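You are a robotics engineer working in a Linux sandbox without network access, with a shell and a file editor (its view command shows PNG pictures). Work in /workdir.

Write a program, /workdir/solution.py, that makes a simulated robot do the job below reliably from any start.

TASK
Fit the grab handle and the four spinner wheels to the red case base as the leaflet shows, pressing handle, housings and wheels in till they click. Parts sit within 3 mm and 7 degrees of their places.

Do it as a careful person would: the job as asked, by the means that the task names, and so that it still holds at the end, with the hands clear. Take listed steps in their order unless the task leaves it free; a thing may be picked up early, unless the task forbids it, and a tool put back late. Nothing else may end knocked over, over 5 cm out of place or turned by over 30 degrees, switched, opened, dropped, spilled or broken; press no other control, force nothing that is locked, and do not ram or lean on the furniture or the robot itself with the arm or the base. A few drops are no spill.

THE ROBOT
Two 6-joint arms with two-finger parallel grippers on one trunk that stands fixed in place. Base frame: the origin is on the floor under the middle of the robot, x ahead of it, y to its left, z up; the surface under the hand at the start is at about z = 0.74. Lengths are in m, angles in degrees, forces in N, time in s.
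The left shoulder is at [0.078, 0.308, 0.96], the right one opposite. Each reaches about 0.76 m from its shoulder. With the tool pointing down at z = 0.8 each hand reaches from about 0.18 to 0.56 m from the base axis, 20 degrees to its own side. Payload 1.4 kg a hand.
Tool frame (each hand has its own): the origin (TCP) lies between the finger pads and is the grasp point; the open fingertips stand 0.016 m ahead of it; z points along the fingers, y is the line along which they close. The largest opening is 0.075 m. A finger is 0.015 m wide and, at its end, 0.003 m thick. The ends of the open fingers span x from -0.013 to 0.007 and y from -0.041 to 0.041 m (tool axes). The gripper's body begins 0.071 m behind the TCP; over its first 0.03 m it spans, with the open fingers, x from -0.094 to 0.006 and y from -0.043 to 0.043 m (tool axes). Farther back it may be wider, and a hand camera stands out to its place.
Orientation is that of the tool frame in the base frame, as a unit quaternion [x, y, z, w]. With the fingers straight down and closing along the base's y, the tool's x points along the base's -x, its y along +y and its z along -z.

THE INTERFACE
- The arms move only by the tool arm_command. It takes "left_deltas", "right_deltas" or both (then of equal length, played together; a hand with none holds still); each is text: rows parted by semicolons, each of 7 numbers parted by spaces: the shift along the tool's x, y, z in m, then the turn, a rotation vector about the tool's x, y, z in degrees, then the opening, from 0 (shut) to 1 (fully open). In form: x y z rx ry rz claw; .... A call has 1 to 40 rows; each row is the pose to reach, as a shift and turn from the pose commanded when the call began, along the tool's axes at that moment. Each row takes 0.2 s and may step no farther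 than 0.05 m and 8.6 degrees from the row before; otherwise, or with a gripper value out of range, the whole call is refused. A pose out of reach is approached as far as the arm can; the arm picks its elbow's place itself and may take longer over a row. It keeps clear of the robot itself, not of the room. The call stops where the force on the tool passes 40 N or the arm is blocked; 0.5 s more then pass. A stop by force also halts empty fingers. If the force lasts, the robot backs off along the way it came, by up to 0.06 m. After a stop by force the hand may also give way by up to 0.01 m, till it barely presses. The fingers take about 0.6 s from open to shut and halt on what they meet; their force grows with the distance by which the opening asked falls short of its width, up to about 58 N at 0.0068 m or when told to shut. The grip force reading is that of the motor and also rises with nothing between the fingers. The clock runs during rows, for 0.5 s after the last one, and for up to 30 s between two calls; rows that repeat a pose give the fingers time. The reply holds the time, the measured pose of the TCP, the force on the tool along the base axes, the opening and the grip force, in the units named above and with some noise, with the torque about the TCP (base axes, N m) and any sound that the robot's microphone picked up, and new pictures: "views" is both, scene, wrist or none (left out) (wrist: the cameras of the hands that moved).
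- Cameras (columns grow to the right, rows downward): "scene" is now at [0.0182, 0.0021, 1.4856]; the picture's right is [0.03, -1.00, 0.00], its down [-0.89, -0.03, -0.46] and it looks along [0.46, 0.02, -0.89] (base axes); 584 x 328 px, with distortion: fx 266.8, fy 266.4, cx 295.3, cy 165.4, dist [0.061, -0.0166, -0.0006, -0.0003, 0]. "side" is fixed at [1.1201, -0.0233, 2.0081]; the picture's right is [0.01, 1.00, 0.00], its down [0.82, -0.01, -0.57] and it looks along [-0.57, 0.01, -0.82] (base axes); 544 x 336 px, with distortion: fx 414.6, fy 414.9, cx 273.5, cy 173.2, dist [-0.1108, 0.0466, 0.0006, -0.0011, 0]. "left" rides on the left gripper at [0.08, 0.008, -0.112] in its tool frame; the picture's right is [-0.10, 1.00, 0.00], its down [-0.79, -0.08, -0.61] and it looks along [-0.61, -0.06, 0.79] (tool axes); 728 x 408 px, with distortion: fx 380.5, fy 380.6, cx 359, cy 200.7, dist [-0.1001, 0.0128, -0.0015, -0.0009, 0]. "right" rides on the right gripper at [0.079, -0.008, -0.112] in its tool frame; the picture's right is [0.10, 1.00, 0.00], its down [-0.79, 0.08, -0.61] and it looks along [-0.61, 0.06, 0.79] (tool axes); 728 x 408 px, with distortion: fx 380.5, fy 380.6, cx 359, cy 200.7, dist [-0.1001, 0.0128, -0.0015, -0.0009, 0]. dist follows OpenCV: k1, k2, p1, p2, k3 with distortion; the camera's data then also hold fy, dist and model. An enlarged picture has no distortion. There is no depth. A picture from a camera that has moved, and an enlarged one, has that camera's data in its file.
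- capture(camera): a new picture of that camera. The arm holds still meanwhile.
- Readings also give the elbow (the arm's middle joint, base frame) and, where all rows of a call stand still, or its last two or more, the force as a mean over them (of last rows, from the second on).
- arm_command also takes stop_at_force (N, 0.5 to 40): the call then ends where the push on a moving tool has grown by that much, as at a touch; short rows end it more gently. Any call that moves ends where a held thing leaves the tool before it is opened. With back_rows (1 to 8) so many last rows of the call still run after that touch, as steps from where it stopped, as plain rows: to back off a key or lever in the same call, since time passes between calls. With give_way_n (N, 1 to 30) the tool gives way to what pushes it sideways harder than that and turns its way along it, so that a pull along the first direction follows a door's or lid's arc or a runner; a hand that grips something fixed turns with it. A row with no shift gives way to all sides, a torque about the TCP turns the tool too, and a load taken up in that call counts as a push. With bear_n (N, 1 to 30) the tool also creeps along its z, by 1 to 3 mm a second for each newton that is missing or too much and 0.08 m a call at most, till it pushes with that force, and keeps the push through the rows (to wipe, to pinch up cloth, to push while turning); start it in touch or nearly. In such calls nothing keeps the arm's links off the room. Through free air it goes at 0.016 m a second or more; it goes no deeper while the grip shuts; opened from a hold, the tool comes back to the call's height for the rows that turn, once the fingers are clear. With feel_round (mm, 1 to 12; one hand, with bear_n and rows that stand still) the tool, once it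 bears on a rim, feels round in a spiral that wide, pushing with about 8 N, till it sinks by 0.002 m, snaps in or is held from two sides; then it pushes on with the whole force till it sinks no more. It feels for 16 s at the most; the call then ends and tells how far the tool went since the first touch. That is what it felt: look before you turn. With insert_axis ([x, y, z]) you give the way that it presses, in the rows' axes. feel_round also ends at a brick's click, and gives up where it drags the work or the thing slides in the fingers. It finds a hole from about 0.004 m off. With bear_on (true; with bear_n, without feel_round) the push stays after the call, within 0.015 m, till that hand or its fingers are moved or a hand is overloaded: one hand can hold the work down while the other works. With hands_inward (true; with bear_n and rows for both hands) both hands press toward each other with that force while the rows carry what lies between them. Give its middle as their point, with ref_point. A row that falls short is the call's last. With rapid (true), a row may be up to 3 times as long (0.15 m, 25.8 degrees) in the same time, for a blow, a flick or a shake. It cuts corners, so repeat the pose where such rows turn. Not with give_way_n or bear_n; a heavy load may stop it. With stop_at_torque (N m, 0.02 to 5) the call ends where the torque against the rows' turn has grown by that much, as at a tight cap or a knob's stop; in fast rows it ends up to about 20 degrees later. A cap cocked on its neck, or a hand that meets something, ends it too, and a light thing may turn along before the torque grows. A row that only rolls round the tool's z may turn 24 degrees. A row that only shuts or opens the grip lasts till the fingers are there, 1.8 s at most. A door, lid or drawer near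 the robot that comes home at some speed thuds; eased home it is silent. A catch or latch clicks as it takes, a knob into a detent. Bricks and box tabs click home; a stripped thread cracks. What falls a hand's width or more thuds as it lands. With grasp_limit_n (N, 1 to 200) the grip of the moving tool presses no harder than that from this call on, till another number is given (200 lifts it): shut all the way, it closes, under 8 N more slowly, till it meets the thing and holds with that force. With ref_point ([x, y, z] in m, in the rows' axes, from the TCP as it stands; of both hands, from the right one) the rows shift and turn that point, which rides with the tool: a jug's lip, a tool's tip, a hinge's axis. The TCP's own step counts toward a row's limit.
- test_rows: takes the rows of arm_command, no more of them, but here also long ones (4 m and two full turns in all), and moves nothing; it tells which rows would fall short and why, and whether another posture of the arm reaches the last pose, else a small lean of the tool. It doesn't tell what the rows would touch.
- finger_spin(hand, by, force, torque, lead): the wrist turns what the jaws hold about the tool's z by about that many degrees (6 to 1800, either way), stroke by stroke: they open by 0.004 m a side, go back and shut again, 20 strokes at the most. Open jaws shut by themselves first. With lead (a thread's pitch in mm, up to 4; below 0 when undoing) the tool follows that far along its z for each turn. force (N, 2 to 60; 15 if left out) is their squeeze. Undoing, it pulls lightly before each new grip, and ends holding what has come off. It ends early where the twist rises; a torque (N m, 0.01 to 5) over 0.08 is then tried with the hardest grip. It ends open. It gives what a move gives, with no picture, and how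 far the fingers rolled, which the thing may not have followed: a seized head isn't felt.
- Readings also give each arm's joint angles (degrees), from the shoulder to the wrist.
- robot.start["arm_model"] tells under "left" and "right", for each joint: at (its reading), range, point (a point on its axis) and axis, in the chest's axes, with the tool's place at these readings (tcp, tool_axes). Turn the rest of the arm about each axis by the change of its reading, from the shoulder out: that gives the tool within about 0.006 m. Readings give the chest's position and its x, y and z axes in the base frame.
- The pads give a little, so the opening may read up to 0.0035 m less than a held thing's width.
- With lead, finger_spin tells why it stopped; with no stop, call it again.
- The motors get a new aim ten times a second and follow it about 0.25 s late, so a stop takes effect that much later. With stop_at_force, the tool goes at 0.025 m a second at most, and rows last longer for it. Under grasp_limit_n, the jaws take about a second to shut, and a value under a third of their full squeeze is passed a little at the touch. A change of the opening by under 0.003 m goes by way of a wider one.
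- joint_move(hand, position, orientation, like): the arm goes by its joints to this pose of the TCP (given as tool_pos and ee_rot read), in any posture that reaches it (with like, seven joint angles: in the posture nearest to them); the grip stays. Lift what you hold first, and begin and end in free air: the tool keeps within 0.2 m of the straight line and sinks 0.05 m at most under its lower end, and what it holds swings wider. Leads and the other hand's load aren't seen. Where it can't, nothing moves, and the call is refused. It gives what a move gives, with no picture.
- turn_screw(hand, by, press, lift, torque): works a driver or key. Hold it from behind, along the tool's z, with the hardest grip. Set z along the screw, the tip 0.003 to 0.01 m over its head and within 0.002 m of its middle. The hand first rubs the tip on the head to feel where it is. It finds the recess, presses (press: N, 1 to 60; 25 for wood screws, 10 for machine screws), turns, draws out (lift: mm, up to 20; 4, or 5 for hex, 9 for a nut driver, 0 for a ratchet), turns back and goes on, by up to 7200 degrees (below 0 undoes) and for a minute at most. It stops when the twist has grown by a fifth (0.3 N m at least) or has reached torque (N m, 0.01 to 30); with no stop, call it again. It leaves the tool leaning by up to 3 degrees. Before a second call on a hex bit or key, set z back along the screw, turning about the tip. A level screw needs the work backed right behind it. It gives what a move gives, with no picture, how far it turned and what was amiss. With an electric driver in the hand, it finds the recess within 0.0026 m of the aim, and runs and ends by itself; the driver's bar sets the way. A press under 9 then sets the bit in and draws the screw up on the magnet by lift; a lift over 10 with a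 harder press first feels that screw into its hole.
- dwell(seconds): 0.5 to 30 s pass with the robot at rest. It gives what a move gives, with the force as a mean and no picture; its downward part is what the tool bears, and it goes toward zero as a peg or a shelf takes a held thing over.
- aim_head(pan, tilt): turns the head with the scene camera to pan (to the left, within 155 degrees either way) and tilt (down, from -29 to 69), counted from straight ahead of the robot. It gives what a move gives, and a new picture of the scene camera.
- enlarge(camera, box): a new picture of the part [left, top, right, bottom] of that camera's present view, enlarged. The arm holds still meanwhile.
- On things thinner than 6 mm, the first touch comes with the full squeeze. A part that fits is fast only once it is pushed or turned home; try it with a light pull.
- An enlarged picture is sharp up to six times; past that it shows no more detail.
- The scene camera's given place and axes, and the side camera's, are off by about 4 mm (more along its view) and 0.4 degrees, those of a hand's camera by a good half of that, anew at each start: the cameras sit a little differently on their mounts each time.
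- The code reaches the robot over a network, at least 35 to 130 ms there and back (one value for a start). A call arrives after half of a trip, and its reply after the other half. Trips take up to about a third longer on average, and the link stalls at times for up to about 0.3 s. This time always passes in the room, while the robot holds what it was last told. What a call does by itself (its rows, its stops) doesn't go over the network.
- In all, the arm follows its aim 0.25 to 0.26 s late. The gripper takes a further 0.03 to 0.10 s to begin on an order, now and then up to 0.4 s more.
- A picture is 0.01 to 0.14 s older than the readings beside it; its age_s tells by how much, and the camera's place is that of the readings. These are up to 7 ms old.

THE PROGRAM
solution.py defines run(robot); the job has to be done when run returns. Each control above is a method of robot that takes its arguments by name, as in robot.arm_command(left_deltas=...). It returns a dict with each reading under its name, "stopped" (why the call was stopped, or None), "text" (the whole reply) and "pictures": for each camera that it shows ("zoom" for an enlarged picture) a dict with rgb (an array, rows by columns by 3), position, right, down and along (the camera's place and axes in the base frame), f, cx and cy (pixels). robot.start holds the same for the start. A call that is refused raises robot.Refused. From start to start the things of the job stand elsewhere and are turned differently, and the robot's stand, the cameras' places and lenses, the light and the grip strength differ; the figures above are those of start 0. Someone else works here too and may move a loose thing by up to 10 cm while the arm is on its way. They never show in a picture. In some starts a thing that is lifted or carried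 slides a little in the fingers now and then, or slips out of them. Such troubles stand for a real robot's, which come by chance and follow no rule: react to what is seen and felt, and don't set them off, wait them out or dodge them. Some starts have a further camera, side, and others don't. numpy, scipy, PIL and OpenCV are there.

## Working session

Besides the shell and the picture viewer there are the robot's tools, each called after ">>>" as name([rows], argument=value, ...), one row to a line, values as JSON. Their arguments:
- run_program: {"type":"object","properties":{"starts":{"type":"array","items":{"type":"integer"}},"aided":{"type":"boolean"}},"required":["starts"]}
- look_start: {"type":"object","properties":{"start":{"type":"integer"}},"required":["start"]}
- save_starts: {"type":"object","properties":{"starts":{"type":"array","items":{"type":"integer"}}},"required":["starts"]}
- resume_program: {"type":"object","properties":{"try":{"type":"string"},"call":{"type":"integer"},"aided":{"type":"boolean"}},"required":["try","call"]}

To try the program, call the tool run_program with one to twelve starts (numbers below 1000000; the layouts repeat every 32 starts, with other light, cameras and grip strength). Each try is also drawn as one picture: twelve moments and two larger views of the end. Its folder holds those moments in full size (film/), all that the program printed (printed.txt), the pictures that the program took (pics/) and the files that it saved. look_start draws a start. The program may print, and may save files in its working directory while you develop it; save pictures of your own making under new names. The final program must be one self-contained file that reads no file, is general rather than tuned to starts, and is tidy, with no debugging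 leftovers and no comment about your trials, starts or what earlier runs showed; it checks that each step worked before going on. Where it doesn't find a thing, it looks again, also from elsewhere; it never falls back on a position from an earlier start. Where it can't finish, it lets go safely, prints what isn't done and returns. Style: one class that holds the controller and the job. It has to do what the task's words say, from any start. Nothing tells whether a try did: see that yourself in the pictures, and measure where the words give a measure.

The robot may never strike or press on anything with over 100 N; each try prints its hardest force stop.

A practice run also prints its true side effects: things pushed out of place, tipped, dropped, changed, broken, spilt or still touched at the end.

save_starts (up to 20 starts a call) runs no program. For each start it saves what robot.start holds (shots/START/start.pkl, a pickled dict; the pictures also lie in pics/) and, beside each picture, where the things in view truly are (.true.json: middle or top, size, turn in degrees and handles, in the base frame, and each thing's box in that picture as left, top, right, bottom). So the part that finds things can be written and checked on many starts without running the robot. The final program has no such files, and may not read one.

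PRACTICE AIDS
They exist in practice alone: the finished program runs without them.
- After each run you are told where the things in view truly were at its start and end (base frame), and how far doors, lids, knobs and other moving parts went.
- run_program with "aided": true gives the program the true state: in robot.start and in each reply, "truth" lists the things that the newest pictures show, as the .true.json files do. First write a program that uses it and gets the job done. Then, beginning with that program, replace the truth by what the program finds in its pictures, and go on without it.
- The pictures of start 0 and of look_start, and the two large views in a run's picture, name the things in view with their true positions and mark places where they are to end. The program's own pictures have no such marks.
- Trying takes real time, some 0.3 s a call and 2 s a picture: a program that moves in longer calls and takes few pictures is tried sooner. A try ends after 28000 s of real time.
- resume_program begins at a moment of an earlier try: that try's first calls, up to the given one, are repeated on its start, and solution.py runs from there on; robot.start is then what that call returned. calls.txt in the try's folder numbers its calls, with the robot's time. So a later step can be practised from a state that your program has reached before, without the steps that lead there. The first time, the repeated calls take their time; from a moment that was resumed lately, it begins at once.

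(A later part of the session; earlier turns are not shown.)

```bash
cd /workdir; sed -n 1600,1880p solution.py
```

```text
    def room_with(self, things):
        return Record(**{**vars(self.room), 'field': distance_field(relief(self.room.clutter, things))})

    def map_room(self, leaving=None):
        """Works out the clearances for the things as they stand, or as if one of them weren't there."""
        things = self.placed(lambda item: item is not leaving)
        key = b''.join(T.tobytes() for _, T in things)
        if key not in self.maps:
            self.maps = dict([*self.maps.items()][-1:]) | {key: self.room_with(things).field}
        self.room.field, self.room.roots = self.maps[key], {hand: self.root(hand) for hand in SIDE}
        self.room.offsets = {hand: self.state[ARM_ROWS[hand]][0] for hand in SIDE}
        return self.room

    def look_from(self, hand, target, outlooks):
        """Takes a wrist view of a target from the first outlook (yaw, tilt, distance) with room and a clear sight."""
        poses = np.array([looking_at(hand, target, *outlook) for outlook in outlooks])
        free = stance_risks(self.room, hand, poses, np.full(len(poses), WIDEST_GRIP)) < 3
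        sights = np.linspace(target, (poses @ WRIST_CAMERA[hand])[:, :3, 3], 40)[6:]
        if free.any():
            clear = clearance(self.room.field, sights).min(axis=0) > 8 * MM
            self.travel(hand, poses[np.argmax(free * (1 + clear))])
            return self.wrist_view(hand)

    def calibrate(self, hand):
        """Looks at the base from several sides, to learn the arm's errors and which side the label is on."""
        seen = 0
        for yaw, tilt, distance in BASE_OUTLOOKS:
            outlooks = [(yaw, tilt + more, distance * share) for more in (0, 10, 20) for share in (1, 0.9)]
            view = self.look_from(hand, self.base()[:3, 3] + (0, 0.05 * SIDE[hand], 0.05), outlooks)
            if view and not seen:
                self.see_fingers(view)
            if view and self.see_base(view, 20):
                self.label += label_vote(view, self.base())
                seen += 1
            if seen == 3:
                return self.park(hand)
        require(seen > 1, f'the {hand} hand\'s camera can\'t make out the base')

    def face_label(self):
        """Turns the base's axes so that its label faces -y."""
        require(abs(self.label) > 0.1, 'can\'t tell which side of the base has the label')
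        if self.label < 0:
            signs = np.r_[-1, -1, 1, -1, -1, 1, np.ones(self.state.size - 6)]
            self.base_origin = self.base_origin @ pose(rz(np.pi))
            self.state, self.cover = self.state * signs.reshape(-1, 6), self.cover * np.outer(signs, signs)
            self.label = -self.label

    def search_in(self, view, spot, kind):
        """Looks afresh for the loose parts of a kind about a spot on the table; tells whether it found any."""
        prepare_search(view, silhouette(view, view.fingers, self.tool(view.hand)))
        for item in self.things:
            if item.kind is kind and item.seat is None and norm(item.pose[:2, 3] - spot) < 0.03:
                self.forget(item)
            else:
                account_for(view, item.kind, self.place(item))
        count = len(self.things)
        self.find(view, [kind])
        for item in self.things[count:]:
            item.quality = 0.0
        return len(self.things) > count

    def search_at(self, hand, spot, kind):
        outlooks = list(product((0, -40, 40, -80, 80), (0, -15, 15, 30), (0.3, 0.36)))
        view = self.look_from(hand, np.r_[spot, TABLE_Z], self.chance.permutation(outlooks))
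        if view:
            self.search_in(view, spot, kind)

    def look_around(self, kind):
        """Takes a close look at the loose parts of a kind, and seeks missing ones with the hands' cameras."""
        places = [item.pose[:2, 3] for item in self.things if item.kind is kind and item.seat is None]
        for k, spot in enumerate([*places, *search_spots(self.room, self.chance)[:, :2]]):
            hand, other = sorted(SIDE, key=lambda hand: -spot[1] * SIDE[hand])
            if k < len(places) or self.missing(kind):
                self.park(other)
                self.search_at(hand, spot, kind)

    # ------------------------------------------------------------ planning a move

    def stations(self, item, relay):
        """Where a part can go: free seats, the far ones first; if need be, places to take a new grip at."""
        kind, base = item.kind, self.base()
        taken = [stack_of(other.seat) for other in self.seated() if other.kind is kind and other is not item]
        seats = [seat for seat in kind.seats if stack_of(seat) not in taken]
        far = max((base @ seat)[0, 3] for seat in seats)
        stations = [Record(pose=base @ swivelled(seat, swivel), seat=seat, swivel=swivel, final=swivel == 0,
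                           toll=20 * (far - (base @ seat)[0, 3]) + RELAY_RISK * (swivel != 0))
                    for seat in seats for swivel in (AROUND if kind is FORK else [0])]
        return stations + (table_stations(kind, free_spots(self.room)) if relay else [])

    def ways_in(self, item, hands, skew):
        """The risk of taking up a part, for each hand and grip."""
        grips, T = item.kind.grips, self.place(item)
        poses, widths = askew(T @ grips.poses, grips.widths, skew)
        risks = np.array([stance_risks(self.map_room(leaving=item), hand, poses, grips.widths) for hand in hands])
        if skew.any() and np.isfinite(risks).any():
            risks = np.maximum(risks, [stance_risks(self.map_room(), hand, poses, widths) for hand in hands])
            risks += 3 + norm(skew) / (12 * DEG) + norm(skew[:2]) / (4 * DEG) + 2 * grips.risks
        return risks

    def plan_for(self, item, stations, ahead):
        """The best way to take up a part, given the risk to come for each hand and grip.

        Where a straight grip is risky it tries askew ones, and after setbacks also ones that lean at odd angles.
        """
        best, odd_skews = NO_PLAN, MOST_ODD_SKEW * self.chance.uniform(-1, 1, (50 * min(self.setbacks, 3), 3))
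        for skew in [*SKEWS, *odd_skews] if item.seat is None and np.isfinite(ahead).any() else SKEWS[:1]:
            if best.way_in < (HIGH_RISK if skew[:2].any() else FAIR_RISK):
                break
            way_in = self.ways_in(item, SIDE, skew)
            hand, grip = np.unravel_index(np.argmin(way_in + ahead), ahead.shape)
            if way_in[hand, grip] + ahead[hand, grip] < best.risk:
                best = Record(action=self.carry, item=item, hand=list(SIDE)[hand], grip=item.kind.grips.poses[grip],
                              skew=skew, stations=stations, ahead=ahead[hand], way_in=way_in[hand, grip],
                              risk=way_in[hand, grip] + ahead[hand, grip])
        return best

    def plan_in_place(self, item):
        """The best way to grip a seated part so as to press it home, and to swivel it toward where it should point."""
        swivel = self.swivel_of(item) - np.clip(self.swivel_of(item), -MOST_SWIVEL, MOST_SWIVEL)
        goal, grips = self.base() @ swivelled(item.seat, swivel), item.kind.grips
        plan = self.plan_for(item, [], grips.risks + weigh(self.map_room(leaving=item), SIDE, goal[None], grips)[0])
        return Record(**{**vars(plan), 'action': self.reseat, 'swivel': swivel})

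    def plan_move(self, item, relay):
        if item.seat is not None and (item.kind.clicks or abs(self.swivel_of(item)) < MOST_SWIVEL):
            return self.plan_in_place(item)
        room, grips = self.map_room(leaving=item), item.kind.grips
        stations = self.stations(item, relay)
        return self.plan_for(item, stations, grips.risks + plan_ahead(room, grips, stations))

    def plan_push(self, item, later):
        """The best way to push a part to where it is easier to grip; later is the room as it will be by then."""
        kind, best, widths = item.kind, NO_PLAN, np.full(len(LEANS), PUSH_OPENING)
        present, room = self.room_with(self.placed()), self.map_room(leaving=item)
        shifts = free_shifts(room, kind, item.pose)
        if not len(shifts):
            return best
        onward = least_risks(later, kind, shifted(item.pose, shifts)) + 10 * norm(shifts, axis=1)
        onward += PUSH_RISK * (3 if kind is HANDLE or kind is WHEEL else 1)
        for k, hand in product(np.argsort(onward), SIDE):
            if onward[k] < best.risk:
                stances = pushing_stances(kind, item.pose, unit(shifts[k]))
                risks = stance_risks(present, hand, stances, widths)
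                for share in np.linspace(0.25, 1, 4):
                    use = risks + onward[k] < best.risk
                    under_way = shifted(stances[use], share * shifts[k])
                    risks[use] = np.maximum(risks[use], stance_risks(room, hand, under_way, widths[use]))
                risks += onward[k] + 3 * np.abs(stances[:, :3, 1] @ unit(shifts[k]))
                if risks.min() < best.risk:
                    best = Record(action=self.push, item=item, hand=hand, stance=stances[risks.argmin()],
                                  shift=shifts[k], risk=risks.min())
        return best

    def plan_fetch(self, item, later, crowded):
        """The best way to set a part down clear of all else (crowded), where it will be easy to grip later."""
        grips, stations = item.kind.grips, table_stations(item.kind, free_spots(crowded))
        if not stations:
            return NO_PLAN
        poses = np.array([station.pose for station in stations])
        for station, risk in zip(stations, least_risks(later, item.kind, poses)):
            station.onward = station.toll - RELAY_RISK + risk
        onward = np.array([station.onward for station in stations])[:, None, None]
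        plan = self.plan_for(item, stations, grips.risks + np.min(weigh(crowded, SIDE, poses, grips) + onward, axis=0))
        return Record(**{**vars(plan), 'risk': plan.way_in + RELAY_RISK})

    def plan_freeing(self, item, fitted, neighbours=2):
        """The best step toward an easy grip on a loose part once some kinds are fitted.

        That may be to leave it (no action), to carry or push it away, or first to carry away one of its neighbours.
        """
        seats = [(kind, self.base() @ seat) for kind in fitted for seat in kind.seats]
        later = self.room_with(seats + self.placed(lambda other: other.kind not in fitted and other is not item))
        best = Record(action=None, risk=least_risks(later, item.kind, item.pose[None])[0])
        if best.risk < FAIR_RISK:
            return best
        crowded = self.room_with(seats + self.placed())
        best = min(best, self.plan_fetch(item, later, crowded), key=risk_of)
        if best.risk > HIGH_RISK:
            best = min(best, self.plan_push(item, later), key=risk_of)
        others = [other for other in self.loose() if other is not item]
        for other in sorted(others, key=lambda other: norm(other.pose[:2, 3] - item.pose[:2, 3]))[:neighbours]:
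            fetch = self.plan_fetch(other, later, crowded) if best.risk > HIGH_RISK else NO_PLAN
            if fetch.risk < best.risk:
                self.forget(other)
                fetch.risk += self.plan_freeing(item, fitted, 0).risk
                self.things.append(other)
                best = min(best, fetch, key=risk_of)
        return best

    def plan_rescue(self):
        """The easiest way to move out one of the parts that the fitted parts would later hem in, or None."""
        plans = [self.plan_freeing(item, PARTS[:PARTS.index(item.kind) + 1]) for item in self.loose()
                 if near(self.base(), BASE, item.pose)]
        return min((plan for plan in plans if plan.action), key=risk_of, default=None)

    def plan(self, kind):
        """The least risky next move for a part of a kind that isn't fitted yet, or None."""
        items = [item for item in self.things if item.kind is kind and not self.fitted(item)]
        best = NO_PLAN
        for relay, item in product((False, True), sorted(items, key=lambda item: item.seat is None)):
            if best.risk > FAIR_RISK * (1 + relay):
                best = min(best, self.plan_move(item, relay), key=risk_of)
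        for item in [best.item] if np.isfinite(best.risk) else items:
            if item.seat is None and best.way_in > HIGH_RISK:
                step = self.plan_freeing(item, [])
                if step.action and step.risk < best.way_in:
                    return step
        return best if np.isfinite(best.risk) else None

    def choose_station(self, stations):
        """The best station for the part as it sits in the hand, with the symmetry that it goes there in."""
        kind, hand = self.held.item.kind, self.held.hand
        poses = kind.symmetries @ inv(self.held.grip)
        grips = Record(poses=poses, widths=np.full(len(poses), self.held.width))
        risks = weigh(self.room, [hand], np.array([station.pose for station in stations]), grips)[:, 0]
        risks += np.array([[station.onward] for station in stations])
        station, symmetry = np.unravel_index(risks.argmin(), risks.shape)
        return (stations[station], kind.symmetries[symmetry]) if np.isfinite(risks.min()) else None

    # ------------------------------------------------------------ taking a part up

    def inspect(self, hand, item):
        """Looks at a part from above, and gives its pose. It must lie much as it was thought to."""
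        view, T = self.wrist_view(hand), self.place(item)
        if item.seat is not None:
            self.find_base(view)
            T = self.place(item)
        found = self.see_part(view, item, T, level_spread(T, 5 * MM, 4 * MM, 5 * DEG, 6 * DEG))
        for guess in shifted(T, 16 * MM * rz(AROUND[::3]) @ X_AXIS):
            if found.support < 0.42:
                other = self.see_part(view, item, guess, level_spread(T, 7 * MM, 4 * MM, 5 * DEG, 6 * DEG))
                found = other if other.support > max(found.support + 0.04, 0.38) else found
        there = found.support >= 0.35 and norm(centre_of(item.kind, found.pose) - centre_of(item.kind, T)) < 0.033
        if not there and item.seat is None and not self.search_in(view, T[:2, 3], item.kind):
            self.search_at(hand, T[:2, 3], item.kind)
        require(there, f'the {item.kind.name} isn\'t where it was')
        return found.pose

    def choose_grip(self, plan, T):
        """The best grip close to the planned one, now that the part has been seen from near, and the opening for it."""
        item, grips = plan.item, plan.item.kind.grips
        turned = norm(twist_to(self.place(item) @ plan.grip, T @ grips.poses)[:, 3:], axis=1)
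        was, now = apply(item.pose, item.kind.points), apply(T, item.kind.points)
        item.pose = shifted(T, (*(was - now).mean(axis=0)[:2], was[:, 2].min() - now[:, 2].min()))
        risks = self.ways_in(item, [plan.hand], plan.skew)[0] + plan.ahead + (turned / (20 * DEG)) ** 2
        risks[turned > 50 * DEG] = np.inf
        best = risks.argmin()
        require(np.isfinite(risks[best]), f'no room to grip the {item.kind.name}')
        stance, width = askew(self.place(item) @ grips.poses[best], grips.widths[best], plan.skew)
        widths = np.minimum(width + np.array([8, 4, 0]) * MM, WIDEST_GRIP)
        tight = stance_risks(self.room, plan.hand, np.tile(stance, (3, 1, 1)), widths)
        height = hand_room(self.room, plan.hand, posture(self.room, plan.hand, stance[None]), widths[:1])[1][0]
        grip = inv(T) @ raised(T @ grips.poses[best], max(1 * MM - height, 0))
        return grip, grips.widths[best], widths[np.argmin(tight + (0, 0.7, 2))] + 2 * LEAST_PLAY

    def grasp(self, plan):
        hand, item = plan.hand, plan.item
        self.stance = askew(self.place(item) @ plan.grip, 0, plan.skew)[0]
        self.opening[hand] = FULL_OPENING
        self.travel(hand, hovering(self.stance))
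        T = self.inspect(hand, item)
        grip, width, self.opening[hand] = self.choose_grip(plan, T)
        back = backed(askew(T @ grip, 0, plan.skew)[0], BACK_OFF)
        self.glide(hand, raised(back, 0.02), back)
        found = self.see_part(self.wrist_view(hand), item, T, spread(2 * MM, 2 * DEG))
        require(found.support > 0.3, f'the {item.kind.name} isn\'t where it was')
        goal = askew(found.pose @ grip, 0, plan.skew)[0]
        self.glide(hand, backed(goal, 0.018), goal, pace=0.007)
        arrived = all(self.trim(hand, goal, np.zeros(3), spread(1.5 * MM, 2 * DEG), tries) < most
                      for tries, most in ((0, 5), (2, 3.5)))
        self.room.mishaps += [self.stance] * (not arrived)
        require(arrived, f'can\'t get at the {item.kind.name}')
        tool = self.tool(hand)
        self.set_opening(hand, 0, grasp_limit_n=item.kind.squeeze)
        reading, skewed = self.reading[hand + '_width'], plan.skew.any()
        require(reading > 4 * MM if skewed else -6 * MM < reading - width < 2.5 * MM, f'missed the {item.kind.name}')
        self.forget(item)
        self.held = Record(item=item, hand=hand, grip=inv(grip) if skewed else inv(tool) @ found.pose,
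                           width=max(width, reading), support=0.55, origin=tool, fast_on=None)
```

```bash
cd /workdir; sed -n 1880,2135p solution.py
```

```text
    def carry(self, plan):
        self.grasp(plan)
        hand, tool = plan.hand, self.tool(plan.hand)
        self.glide(hand, raised(tool, 0.025), pace=0.008)
        self.glide(hand, raised(tool, HOVER))
        self.see_held(self.wrist_view(hand))
        self.deliver(plan.stations)

    def reseat(self, plan):
        self.grasp(plan)
        self.held.fast_on = plan.item.seat
        self.see_work(plan.hand)
        self.settle(plan.item.seat, plan.swivel)

    def push(self, plan):
        """Sets the fingertips down behind a part and pushes it over the table."""
        hand, item, way, self.stance = plan.hand, plan.item, unit(plan.shift), plan.stance
        self.opening[hand] = 0.05
        self.travel(hand, hovering(shifted(plan.stance, 0.025 * way)))
        stance = shifted(plan.stance, centre_of(item.kind, self.inspect(hand, item)) - centre_of(item.kind, item.pose))
        self.set_opening(hand, PUSH_OPENING)
        self.glide(hand, raised(backed(stance, BACK_OFF), 0.02), backed(stance, BACK_OFF), stance, pace=0.008)
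        miss = self.trim(hand, stance, FINGERTIPS, spread(2 * MM, 4 * DEG), 2)
        require(miss < 3.5, f'can\'t get behind the {item.kind.name}')
        end = shifted(stance, plan.shift + 10 * MM * way)
        self.glide(hand, end, pace=0.006)
        self.glide(hand, shifted(end, -8 * MM * way))
        self.withdraw(hand)
        item.pose, item.quality = shifted(item.pose, plan.shift), 0.0
        self.room.mishaps.append(plan.stance)

    # ------------------------------------------------------------ setting it down and fitting it

    def let_go(self, seat):
        hand, item = self.held.hand, self.held.item
        self.ease(hand)
        item.pose, item.quality, item.seat = self.tool(hand) @ self.held.grip, 0.0, seat
        self.things.append(item)
        width, self.held = self.held.width, None
        self.set_opening(hand, width + 2 * LEAST_PLAY + (10 if seat is None else 1) * MM)
        self.withdraw(hand)

    def withdraw(self, hand):
        """Draws the fingers back and up; a hand that is nearly level goes farther, so as not to hook anything."""
        tool = self.tool(hand)
        back = backed(tool, BACK_OFF * (1 + ramp(-tool[2, 2], 0.6, 0.3)))
        self.glide(hand, back, raised(back, HOVER / 2), pace=0.01)

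    def put_down(self, T):
        """Sets the held part on the table, or lets it go just above where the fingers would touch first.

        After a few such detours in a row the stance counts as a mishap, so that the job doesn't go round in circles.
        """
        hand = self.held.hand
        self.travel(hand, raised(T, 0.04) @ inv(self.held.grip))
        if self.held.support:
            self.see_steady(hand)
        goal = T @ inv(self.held.grip)
        height = hand_room(self.room, hand, posture(self.room, hand, goal[None]), np.array([self.held.width]))[1][0]
        self.glide(hand, raised(goal, 0.01), pace=0.01)
        miss = self.trim(hand, raised(goal, 0.01), np.zeros(3), spread(3 * MM, 3 * DEG), 1)
        require(miss < (3 if self.held.support else 7), 'can\'t get down to the table')
        if miss < 3:
            self.glide(hand, raised(goal, -min(height + 1.5 * MM, 3 * MM)), pace=0.003)
        self.let_go(None)
        self.detours += 1
        self.room.mishaps += [goal] * max(self.detours - 3, 0)

    def off_seat(self, seat):
        """The held part's twist from a seat, in the base's axes."""
        T = inv(self.base()) @ self.tool(self.held.hand) @ self.held.grip
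        return np.r_[T[:3, 3] - seat[:3, 3], rotvec(T[:3, :3] @ seat[:3, :3].T)]

    def enter(self, seat, mouth):
        """Lines the held part up over a mouth and dips it in by the shoulder alone, so that no other joint slips."""
        hand, kind = self.held.hand, self.held.item.kind
        for attempt in range(4):
            point, goal = apply(self.held.grip, kind.tip), self.base() @ raised(seat, mouth) @ inv(self.held.grip)
            arc = jacobian(hand, self.joints(hand), point)[:, 1]
            dip = np.eye(6)[1] / -arc[2]
            start = self.root(hand) @ tool_pose(hand, joints_for(hand, inv(self.root(hand)) @ goal) - 4 * MM * dip)
            slack = spread(0.35 * kind.catch, 1.2 * DEG) + np.outer(arc, arc) * (2 * MM / arc[2]) ** 2
            if attempt == 0:
                self.glide(hand, start, pace=0.008)
                require(self.off_seat(seat)[2] < mouth + 12 * MM, f'the {kind.name} is held up on its way in')
            elif self.trim(hand, start, point, slack, 0) < 1.7:
                break
            self.trim(hand, start, point, slack, 3)
            self.see_work(hand)
        for _ in range(2):
            over = self.off_seat(seat)[2] - mouth
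            if over > -2 * MM:
                self.follow(hand, (self.links(hand) + (over + 3.5 * MM) * dip)[None])

    def push_home(self, seat):
        """Presses the held part down till it, and whatever has come loose under it, has clicked."""
        hand, kind = self.held.hand, self.held.item.kind

        def owed():
            return self.clicks_owed(stack_of(seat)) + kind.clicks > 0
        self.glide(hand, self.base() @ raised(seat, -1 * MM) @ inv(self.held.grip), pace=0.003)
        for force in (5, 10, 16, 23) if owed() else (3, 6, 10):
            height = self.off_seat(seat)[2]
            if height < -4.5 * MM or not owed() and (kind.clicks or height < 0.7 * MM):
                break
            self.press(hand, apply(self.held.grip, kind.tip), force)
        require(not (kind.clicks and owed()), f'the {kind.name} didn\'t click')
        if not kind.clicks:
            self.see_work(hand)
        require(self.off_seat(seat)[2] < 5 * MM, f'the {kind.name} didn\'t go in')

    def settle(self, seat, swivel):
        """Pushes the held part home, lets it go and measures how it sits."""
        hand, item = self.held.hand, self.held.item
        self.push_home(swivelled(seat, swivel))
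        self.let_go(seat)
        self.note_swivel(item, swivel)
        self.detours = 0
        view = self.wrist_view(hand)
        self.loosen_base(1 * MM)
        self.find_base(view)
        T = self.place(item)
        found = self.see_part(view, item, T, level_spread(T, 1 * MM, 2 * MM, 1.5 * DEG, 5 * DEG))
        require(found.support > 0.3, f'can\'t see the {item.kind.name} in its place')
        self.note_swivel(item, swivel + yaw_between(T, found.pose))

    def insert(self, seat, swivel):
        hand, kind, goal = self.held.hand, self.held.item.kind, swivelled(seat, swivel)
        self.travel(hand, self.base() @ raised(goal, kind.mouths[0] + 0.045) @ inv(self.held.grip))
        self.see_work(hand)
        self.glide(hand, self.base() @ raised(goal, kind.mouths[0] + 0.015) @ inv(self.held.grip), pace=0.01)
        self.see_work(hand)
        for mouth in kind.mouths:
            self.enter(goal, mouth)
        self.settle(seat, swivel)

    def resting_places(self):
        """Stations on the table for the held part, lying as it did when it was taken up."""
        kind, T = self.held.item.kind, self.held.origin @ self.held.grip
        rest = pose(T[:3, :3], (*-(T[:3, :3] @ kind.middle)[:2], -(kind.points @ T[2, :3]).min()))
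        return [Record(pose=pose(rz(yaw), spot) @ rest, seat=None, final=False, onward=50)
                for yaw in AROUND for spot in free_spots(self.room)]

    def between_swivels(self, stations):
        """Stations a little to either side of those on a seat, for a fork that has turned in the fingers."""
        return [Record(pose=self.base() @ swivelled(station.seat, swivel), seat=station.seat, swivel=swivel,
                       final=False, onward=station.onward + RELAY_RISK)
                for station in stations if station.seat is not None and self.held.item.kind is FORK
                for swivel in station.swivel + np.radians([-5, 5])]

    def deliver(self, stations):
        """Takes the held part to the best station; to the table if it can't be made out in the hand."""
        self.map_room()
        stations = stations + self.between_swivels(stations)
        choice = self.held.support and self.choose_station(stations) or self.choose_station(self.resting_places())
        require(choice, f'no place to put the {self.held.item.kind.name}')
        station, symmetry = choice
        self.stance = station.pose @ symmetry @ inv(self.held.grip)
        if station.seat is None:
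            self.put_down(station.pose @ symmetry)
        else:
            self.insert(station.seat @ symmetry, station.swivel)

    # ------------------------------------------------------------ the job

    def recover(self):
        """Gets the hands clear after a setback. A part that is fast on its seat is left there."""
        if self.held and self.reading[self.held.hand + '_width'] < self.held.width / 2:
            self.held = None
        if self.held and self.held.fast_on is not None:
            self.let_go(self.held.fast_on)
        for hand in SIDE:
            if norm(self.joints(hand) - PARKED[hand]) > 12 * DEG:
                self.ease(hand)
                if self.holds(hand):
                    self.glide(hand, raised(self.tool(hand), 0.04), pace=0.008)
                else:
                    self.set_opening(hand, max(self.opening[hand], self.reading[hand + '_width'] + 8 * MM))
                    self.withdraw(hand)
                self.fix_aim(hand)

    def move_one(self, kind):
        """Takes one part a step nearer to its seat."""
        if self.held:
            item = self.held.item
            self.see_held(self.wrist_view(self.held.hand))
            stations = self.stations(item, True)
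            plan_ahead(self.room, item.kind.grips, stations)
            return self.deliver([station for station in stations if station.seat is None or item.kind is kind])
        plan = self.rescues and self.plan_rescue()
        self.rescues = self.rescues - 1 if plan else 0
        plan = plan or self.plan(kind)
        if plan is None:
            self.look_around(kind)
            self.survey()
            plan = self.plan(kind)
        require(plan, f'no {kind.name} is in sight and within reach')
        plan.action(plan)

    def prepare(self):
        for hand in SIDE:
            self.fix_aim(hand)
        self.label = label_vote(self.survey(), self.base_origin)
        for hand in SIDE:
            self.calibrate(hand)
        self.face_label()

    def due(self):
        """The kind of part that is to be fitted next, or None."""
        return next((kind for kind in PARTS if self.left_to_fit(kind)), None)

    def run(self):
        ready = False
        for _ in range(MOST_MOVES):
            try:
                self.stance = None
                if not ready:
                    self.prepare()
                    ready = True
                self.survey()
                if self.due() is None:
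                    break
                self.move_one(self.due())
                self.setbacks = 0
            except self.troubles as trouble:
                print('Setback:', trouble)
                self.setbacks += 1
                if self.stance is not None:
                    self.room.mishaps.append(self.stance)
                with suppress(*self.troubles):
                    self.recover()
                if self.setbacks == MOST_SETBACKS_IN_A_ROW:
                    break
        self.finish()

    def finish(self):
        for _ in range(3):
            with suppress(*self.troubles):
                if self.held:
                    self.held.support = 0
                    self.room.mishaps += [self.stance] * (self.stance is not None)
                    self.deliver([])
        for hand in SIDE:
            with suppress(*self.troubles):
                self.park(hand)
        undone = [f'{self.left_to_fit(kind)} x {kind.name}' for kind in PARTS if self.left_to_fit(kind)]
        print('Not fitted: ' + ', '.join(undone) if undone else 'All parts are fitted.')


def run(robot):
    Assembler(robot).run()
```

>>> run_program(starts=[96,99,101,105,109,116,122,126])

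```text
start 96: the program ran to its end; ended at 1029 s after 800 calls; force stops 0; side effects: none; picture: runs/043_start96/film.png
truly, at the start (base frame, m): red case base middle [0.413, -0.001, 0.767], turned -90.0 degrees; wheel fork middle [0.38, 0.225, 0.754], turned -165.0 degrees; wheel fork middle [0.471, 0.289, 0.76], turned -106.0 degrees; wheel fork middle [0.588, 0.02, 0.753], turned 26.0 degrees; wheel fork middle [0.55, 0.096, 0.754], turned 37.0 degrees; swivel housing middle [0.516, 0.408, 0.754], turned 0.0 degrees; twin wheel middle [0.243, -0.069, 0.765], turned -99.0 degrees; swivel housing middle [0.265, 0.329, 0.754], turned -168.0 degrees; twin wheel middle [0.327, -0.32, 0.765], turned 123.0 degrees; swivel housing middle [0.261, 0.003, 0.754], turned -72.0 degrees; twin wheel middle [0.462, -0.424, 0.765], turned -108.0 degrees; swivel housing middle [0.267, 0.177, 0.754], turned -164.0 degrees; twin wheel middle [0.597, -0.403, 0.765], turned -158.0 degrees; grab handle middle [0.286, -0.278, 0.758], turned 88.0 degrees; wheel stand middle [0.473, -0.277, 0.745], turned -84.0 degrees; fork stand middle [0.498, 0.272, 0.752], turned -107.0 degrees
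truly, at the end (base frame, m): red case base middle [0.409, -0.002, 0.766], turned -90.0 degrees; wheel fork middle [0.471, -0.114, 0.823], turned -89.0 degrees; wheel fork middle [0.357, 0.111, 0.823], turned -89.0 degrees; wheel fork middle [0.357, -0.114, 0.823], turned -90.0 degrees; wheel fork middle [0.471, 0.11, 0.823], turned -88.0 degrees; swivel housing middle [0.466, -0.114, 0.798], turned -89.0 degrees; twin wheel middle [0.365, 0.111, 0.844], turned -90.0 degrees; swivel housing middle [0.352, 0.11, 0.798], turned -180.0 degrees; twin wheel middle [0.479, -0.114, 0.844], turned 91.0 degrees; swivel housing middle [0.352, -0.114, 0.798], turned -90.0 degrees; twin wheel middle [0.479, 0.11, 0.844], turned -88.0 degrees; swivel housing middle [0.466, 0.11, 0.798], turned -180.0 degrees; twin wheel middle [0.365, -0.114, 0.844], turned -90.0 degrees; grab handle middle [0.409, -0.002, 0.803], turned 90.0 degrees
Setback: the left arm stopped: stopped in row 1 (left hand): the held thing left the tool; the commanded pose is now the measured one
Setback: can't get at the wheel fork
Setback: can't get at the wheel fork
Setback: can't get at the wheel fork
Setback: can't get at the wheel fork
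All parts are fitted.

start 99: the program ran to its end; ended at 898 s after 734 calls; force stops 0; side effects: none; picture: runs/043_start99/film.png
truly, at the start (base frame, m): red case base middle [0.398, -0.012, 0.767], turned 87.0 degrees; wheel fork middle [0.222, 0.149, 0.753], turned -56.0 degrees; wheel fork middle [0.565, 0.299, 0.754], turned 7.0 degrees; wheel fork middle [0.434, 0.344, 0.754], turned 132.0 degrees; wheel fork middle [0.282, 0.429, 0.754], turned 4.0 degrees; swivel housing middle [0.232, 0.08, 0.754], turned 82.0 degrees; twin wheel middle [0.317, -0.231, 0.765], turned -101.0 degrees; swivel housing middle [0.242, 0.287, 0.754], turned 49.0 degrees; twin wheel middle [0.603, -0.328, 0.765], turned 62.0 degrees; swivel housing middle [0.599, 0.352, 0.754], turned 126.0 degrees; twin wheel middle [0.203, -0.047, 0.765], turned -103.0 degrees; swivel housing middle [0.335, 0.302, 0.754], turned 78.0 degrees; twin wheel middle [0.417, -0.449, 0.765], turned 12.0 degrees; grab handle middle [0.253, -0.334, 0.758], turned 164.0 degrees; wheel stand middle [0.425, -0.3, 0.745], turned -90.0 degrees; fork stand middle [0.45, 0.255, 0.752], turned -90.0 degrees
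truly, at the end (base frame, m): red case base middle [0.395, -0.009, 0.766], turned 87.0 degrees; wheel fork middle [0.329, -0.118, 0.823], turned 87.0 degrees; wheel fork middle [0.339, 0.106, 0.823], turned 87.0 degrees; wheel fork middle [0.453, 0.1, 0.823], turned 87.0 degrees; wheel fork middle [0.442, -0.124, 0.823], turned 88.0 degrees; swivel housing middle [0.333, -0.118, 0.798], turned 88.0 degrees; twin wheel middle [0.32, -0.118, 0.844], turned -93.0 degrees; swivel housing middle [0.458, 0.1, 0.798], turned 177.0 degrees; twin wheel middle [0.433, -0.124, 0.844], turned 87.0 degrees; swivel housing middle [0.447, -0.124, 0.798], turned 177.0 degrees; twin wheel middle [0.331, 0.106, 0.844], turned -93.0 degrees; swivel housing middle [0.344, 0.105, 0.798], turned 87.0 degrees; twin wheel middle [0.445, 0.1, 0.844], turned 87.0 degrees; grab handle middle [0.395, -0.009, 0.803], turned -93.0 degrees
Setback: the base isn't where it was
All parts are fitted.

start 101: the program ran to its end; ended at 955 s after 748 calls; force stops 0; side effects: none; picture: runs/043_start101/film.png
truly, at the start (base frame, m): red case base middle [0.355, -0.07, 0.767], turned -90.0 degrees; wheel fork middle [0.55, 0.142, 0.754], turned 156.0 degrees; wheel fork middle [0.568, 0.269, 0.754], turned 89.0 degrees; wheel fork middle [0.203, 0.207, 0.754], turned 15.0 degrees; wheel fork middle [0.24, 0.112, 0.754], turned -110.0 degrees; swivel housing middle [0.493, 0.339, 0.754], turned 107.0 degrees; twin wheel middle [0.425, -0.481, 0.765], turned 141.0 degrees; swivel housing middle [0.244, 0.284, 0.754], turned -152.0 degrees; twin wheel middle [0.518, -0.201, 0.765], turned 85.0 degrees; swivel housing middle [0.296, 0.134, 0.754], turned -97.0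 degrees; twin wheel middle [0.609, -0.384, 0.765], turned 126.0 degrees; swivel housing middle [0.358, 0.377, 0.754], turned 132.0 degrees; twin wheel middle [0.585, -0.458, 0.765], turned -8.0 degrees; grab handle middle [0.267, -0.321, 0.758], turned -94.0 degrees; wheel stand middle [0.425, -0.35, 0.745], turned -90.0 degrees; fork stand middle [0.45, 0.205, 0.752], turned -90.0 degrees
truly, at the end (base frame, m): red case base middle [0.353, -0.072, 0.766], turned -90.0 degrees; wheel fork middle [0.415, 0.041, 0.823], turned -90.0 degrees; wheel fork middle [0.414, -0.184, 0.823], turned -90.0 degrees; wheel fork middle [0.301, 0.04, 0.823], turned -92.0 degrees; wheel fork middle [0.3, -0.184, 0.823], turned -90.0 degrees; swivel housing middle [0.296, 0.041, 0.798], turned -90.0 degrees; twin wheel middle [0.422, -0.184, 0.844], turned -90.0 degrees; swivel housing middle [0.409, -0.184, 0.798], turned 180.0 degrees; twin wheel middle [0.308, -0.184, 0.844], turned 90.0 degrees; swivel housing middle [0.41, 0.04, 0.798], turned 180.0 degrees; twin wheel middle [0.423, 0.041, 0.844], turned 90.0 degrees; swivel housing middle [0.295, -0.183, 0.798], turned -1.0 degrees; twin wheel middle [0.309, 0.04, 0.844], turned -90.0 degrees; grab handle middle [0.353, -0.072, 0.803], turned -90.0 degrees
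Setback: can't get at the wheel fork
Setback: the grab handle isn't where it was
Setback: the wheel fork didn't go in
Setback: the right arm stopped: stopped in row 1 (right hand): the held thing left the tool; the commanded pose is now the measured one
All parts are fitted.

start 105: the program ran to its end; ended at 973 s after 812 calls; force stops 0; side effects: none; picture: runs/043_start105/film.png
truly, at the start (base frame, m): red case base middle [0.441, 0.111, 0.767], turned -37.0 degrees; wheel fork middle [0.646, 0.456, 0.754], turned 77.0 degrees; wheel fork middle [0.614, 0.398, 0.754], turned -36.0 degrees; wheel fork middle [0.424, 0.521, 0.754], turned -110.0 degrees; wheel fork middle [0.477, 0.293, 0.754], turned 143.0 degrees; swivel housing middle [0.401, 0.351, 0.754], turned 143.0 degrees; twin wheel middle [0.687, -0.201, 0.765], turned 19.0 degrees; swivel housing middle [0.312, 0.598, 0.754], turned 82.0 degrees; twin wheel middle [0.726, -0.112, 0.765], turned 170.0 degrees; swivel housing middle [0.365, 0.458, 0.754], turned 109.0 degrees; twin wheel middle [0.398, -0.249, 0.765], turned 44.0 degrees; swivel housing middle [0.483, 0.591, 0.754], turned -144.0 degrees; twin wheel middle [0.489, -0.291, 0.765], turned 11.0 degrees; grab handle middle [0.382, -0.129, 0.758], turned 58.0 degrees; fork stand middle [0.55, 0.405, 0.752], turned -90.0 degrees; wheel stand middle [0.525, -0.15, 0.745], turned -90.0 degrees
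truly, at the end (base frame, m): red case base middle [0.438, 0.112, 0.766], turned -37.0 degrees; wheel fork middle [0.384, 0.228, 0.823], turned -36.0 degrees; wheel fork middle [0.564, 0.095, 0.823], turned -36.0 degrees; wheel fork middle [0.497, 0.004, 0.823], turned -36.0 degrees; wheel fork middle [0.316, 0.137, 0.823], turned -37.0 degrees; swivel housing middle [0.562, 0.091, 0.798], turned 53.0 degrees; twin wheel middle [0.321, 0.144, 0.844], turned 143.0 degrees; swivel housing middle [0.382, 0.225, 0.798], turned -37.0 degrees; twin wheel middle [0.569, 0.102, 0.844], turned -37.0 degrees; swivel housing middle [0.494, 0.0, 0.798], turned 53.0 degrees; twin wheel middle [0.389, 0.235, 0.844], turned 144.0 degrees; swivel housing middle [0.314, 0.134, 0.798], turned 144.0 degrees; twin wheel middle [0.502, 0.011, 0.844], turned 144.0 degrees; grab handle middle [0.438, 0.112, 0.803], turned 143.0 degrees
Setback: can't get at the wheel fork
Setback: can't get at the wheel fork
Setback: can't get at the wheel fork
All parts are fitted.

start 109: the program ran to its end; ended at 808 s after 603 calls; force stops 0; side effects: none; picture: runs/043_start109/film.png
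truly, at the start (base frame, m): red case base middle [0.42, -0.006, 0.767], turned -84.0 degrees; wheel fork middle [0.643, 0.215, 0.753], turned -53.0 degrees; wheel fork middle [0.556, 0.079, 0.754], turned 108.0 degrees; wheel fork middle [0.758, 0.237, 0.754], turned 174.0 degrees; wheel fork middle [0.523, 0.36, 0.753], turned -59.0 degrees; swivel housing middle [0.312, 0.232, 0.754], turned -70.0 degrees; twin wheel middle [0.499, -0.451, 0.765], turned -112.0 degrees; swivel housing middle [0.414, 0.288, 0.754], turned 110.0 degrees; twin wheel middle [0.691, -0.344, 0.765], turned -92.0 degrees; swivel housing middle [0.434, 0.207, 0.754], turned -95.0 degrees; twin wheel middle [0.647, -0.434, 0.765], turned 145.0 degrees; swivel housing middle [0.399, 0.385, 0.754], turned -120.0 degrees; twin wheel middle [0.34, -0.351, 0.765], turned -47.0 degrees; grab handle middle [0.335, -0.235, 0.758], turned -40.0 degrees; wheel stand middle [0.525, -0.3, 0.745], turned -90.0 degrees; fork stand middle [0.543, 0.24, 0.752], turned -88.0 degrees
truly, at the end (base frame, m): red case base middle [0.419, -0.006, 0.766], turned -84.0 degrees; wheel fork middle [0.491, -0.112, 0.823], turned -84.0 degrees; wheel fork middle [0.378, -0.123, 0.823], turned -84.0 degrees; wheel fork middle [0.356, 0.099, 0.823], turned -85.0 degrees; wheel fork middle [0.47, 0.111, 0.823], turned -84.0 degrees; swivel housing middle [0.465, 0.111, 0.798], turned -84.0 degrees; twin wheel middle [0.386, -0.122, 0.844], turned -84.0 degrees; swivel housing middle [0.487, -0.112, 0.798], turned 6.0 degrees; twin wheel middle [0.478, 0.112, 0.844], turned -84.0 degrees; swivel housing middle [0.351, 0.099, 0.798], turned 96.0 degrees; twin wheel middle [0.365, 0.1, 0.844], turned -84.0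 degrees; swivel housing middle [0.374, -0.124, 0.798], turned 96.0 degrees; twin wheel middle [0.5, -0.111, 0.844], turned -84.0 degrees; grab handle middle [0.419, -0.006, 0.803], turned 96.0 degrees
All parts are fitted.

start 116: the program ran to its end; ended at 1083 s after 820 calls; force stops 0; side effects: cb fork3 is still touched; picture: runs/043_start116/film.png
truly, at the start (base frame, m): red case base middle [0.359, 0.021, 0.767], turned -88.0 degrees; wheel fork middle [0.427, 0.213, 0.754], turned -123.0 degrees; wheel fork middle [0.571, 0.357, 0.754], turned 44.0 degrees; wheel fork middle [0.531, 0.109, 0.754], turned -122.0 degrees; wheel fork middle [0.225, 0.056, 0.754], turned -140.0 degrees; swivel housing middle [0.41, 0.456, 0.754], turned 117.0 degrees; twin wheel middle [0.637, -0.204, 0.765], turned -129.0 degrees; swivel housing middle [0.247, 0.265, 0.754], turned -178.0 degrees; twin wheel middle [0.539, -0.389, 0.765], turned -60.0 degrees; swivel housing middle [0.331, 0.282, 0.754], turned -60.0 degrees; twin wheel middle [0.421, -0.411, 0.765], turned 162.0 degrees; swivel housing middle [0.303, 0.455, 0.754], turned 49.0 degrees; twin wheel middle [0.209, -0.089, 0.765], turned 67.0 degrees; grab handle middle [0.274, -0.343, 0.758], turned -3.0 degrees; fork stand middle [0.46, 0.306, 0.752], turned -83.0 degrees; wheel stand middle [0.425, -0.25, 0.745], turned -90.0 degrees
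truly, at the end (base frame, m): red case base middle [0.335, 0.051, 0.767], turned -100.0 degrees; wheel fork middle [0.376, -0.071, 0.823], turned -108.0 degrees; wheel fork middle [0.415, 0.152, 0.823], turned -88.0 degrees; wheel fork middle [0.302, 0.468, 0.754], turned 60.0 degrees; wheel fork middle [0.082, 0.081, 0.153], turned -55.0 degrees; swivel housing middle [0.259, -0.051, 0.803], turned -10.0 degrees; twin wheel middle [0.637, -0.204, 0.765], turned -129.0 degrees; swivel housing middle [0.372, -0.069, 0.798], turned 170.0 degrees; twin wheel middle [0.539, -0.389, 0.765], turned -60.0 degrees; swivel housing middle [0.411, 0.152, 0.798], turned -100.0 degrees; twin wheel middle [0.421, -0.411, 0.765], turned 162.0 degrees; swivel housing middle [0.299, 0.171, 0.798], turned -10.0 degrees; twin wheel middle [0.294, -0.434, 0.765], turned 0.0 degrees; grab handle middle [0.335, 0.051, 0.803], turned 80.0 degrees
Setback: the wheel fork slid in the fingers
Setback: the swivel housing didn't click
Setback: the swivel housing didn't click
Setback: the swivel housing didn't click
Setback: the right arm stopped: stopped in row 6 (right hand): the arm was blocked; the commanded pose is now the measured one
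Setback: the swivel housing didn't click
Setback: the swivel housing didn't click
Setback: the swivel housing didn't click
Setback: the swivel housing didn't click
Setback: the swivel housing didn't click
Setback: the swivel housing didn't click
Setback: the swivel housing didn't click
Setback: the swivel housing didn't click
Setback: the swivel housing didn't click
Setback: the swivel housing didn't click
Not fitted: 1 x swivel housing, 3 x wheel fork, 4 x twin wheel

start 122: the program ran to its end; ended at 927 s after 736 calls; force stops 0; side effects: none; picture: runs/043_start122/film.png
truly, at the start (base frame, m): red case base middle [0.405, -0.02, 0.767], turned -90.0 degrees; wheel fork middle [0.443, 0.181, 0.755], turned 149.0 degrees; wheel fork middle [0.58, 0.085, 0.754], turned -85.0 degrees; wheel fork middle [0.735, 0.246, 0.754], turned -138.0 degrees; wheel fork middle [0.533, 0.031, 0.754], turned 33.0 degrees; swivel housing middle [0.255, 0.081, 0.754], turned -105.0 degrees; twin wheel middle [0.251, -0.104, 0.765], turned -110.0 degrees; swivel housing middle [0.517, 0.395, 0.754], turned 178.0 degrees; twin wheel middle [0.503, -0.452, 0.765], turned -78.0 degrees; swivel housing middle [0.289, 0.397, 0.754], turned 136.0 degrees; twin wheel middle [0.314, -0.402, 0.765], turned -37.0 degrees; swivel housing middle [0.348, 0.254, 0.754], turned 25.0 degrees; twin wheel middle [0.387, -0.377, 0.768], turned 177.0 degrees; grab handle middle [0.292, -0.262, 0.758], turned 135.0 degrees; fork stand middle [0.509, 0.259, 0.752], turned -86.0 degrees; wheel stand middle [0.474, -0.32, 0.745], turned -83.0 degrees
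truly, at the end (base frame, m): red case base middle [0.404, -0.019, 0.766], turned -90.0 degrees; wheel fork middle [0.466, -0.131, 0.823], turned -90.0 degrees; wheel fork middle [0.352, 0.093, 0.823], turned -90.0 degrees; wheel fork middle [0.352, -0.131, 0.823], turned -90.0 degrees; wheel fork middle [0.465, 0.093, 0.823], turned -90.0 degrees; swivel housing middle [0.347, 0.093, 0.798], turned -90.0 degrees; twin wheel middle [0.36, -0.131, 0.844], turned -90.0 degrees; swivel housing middle [0.347, -0.131, 0.798], turned 0.0 degrees; twin wheel middle [0.474, 0.093, 0.844], turned -90.0 degrees; swivel housing middle [0.461, -0.131, 0.798], turned 90.0 degrees; twin wheel middle [0.474, -0.131, 0.844], turned -90.0 degrees; swivel housing middle [0.461, 0.093, 0.798], turned -90.0 degrees; twin wheel middle [0.361, 0.093, 0.844], turned -90.0 degrees; grab handle middle [0.404, -0.019, 0.803], turned -90.0 degrees
Setback: the swivel housing isn't where it was
All parts are fitted.

start 126: the program ran to its end; ended at 960 s after 726 calls; force stops 0; side effects: none; picture: runs/043_start126/film.png
truly, at the start (base frame, m): red case base middle [0.455, 0.08, 0.767], turned -90.0 degrees; wheel fork middle [0.66, 0.465, 0.754], turned 15.0 degrees; wheel fork middle [0.603, 0.459, 0.754], turned -112.0 degrees; wheel fork middle [0.448, 0.498, 0.754], turned 75.0 degrees; wheel fork middle [0.587, 0.176, 0.754], turned 91.0 degrees; swivel housing middle [0.302, 0.191, 0.754], turned 161.0 degrees; twin wheel middle [0.611, 0.107, 0.765], turned -47.0 degrees; swivel housing middle [0.338, 0.288, 0.754], turned 150.0 degrees; twin wheel middle [0.62, -0.011, 0.765], turned -158.0 degrees; swivel housing middle [0.337, 0.472,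 0.754], turned -138.0 degrees; twin wheel middle [0.304, -0.053, 0.765], turned 31.0 degrees; swivel housing middle [0.412, 0.373, 0.754], turned 171.0 degrees; twin wheel middle [0.353, -0.297, 0.765], turned -65.0 degrees; grab handle middle [0.347, -0.153, 0.758], turned 168.0 degrees; fork stand middle [0.55, 0.355, 0.752], turned -90.0 degrees; wheel stand middle [0.525, -0.2, 0.745], turned -90.0 degrees
truly, at the end (base frame, m): red case base middle [0.453, 0.081, 0.766], turned -90.0 degrees; wheel fork middle [0.401, 0.193, 0.823], turned -90.0 degrees; wheel fork middle [0.514, -0.032, 0.823], turned -90.0 degrees; wheel fork middle [0.515, 0.193, 0.823], turned -90.0 degrees; wheel fork middle [0.4, -0.031, 0.823], turned -90.0 degrees; swivel housing middle [0.51, 0.192, 0.798], turned 0.0 degrees; twin wheel middle [0.523, 0.193, 0.844], turned 90.0 degrees; swivel housing middle [0.396, 0.193, 0.798], turned 90.0 degrees; twin wheel middle [0.408, -0.031, 0.844], turned -91.0 degrees; swivel housing middle [0.509, -0.032, 0.798], turned -90.0 degrees; twin wheel middle [0.409, 0.193, 0.844], turned 90.0 degrees; swivel housing middle [0.395, -0.031, 0.798], turned 90.0 degrees; twin wheel middle [0.523, -0.032, 0.844], turned -90.0 degrees; grab handle middle [0.453, 0.081, 0.803], turned 90.0 degrees
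All parts are fitted.
```

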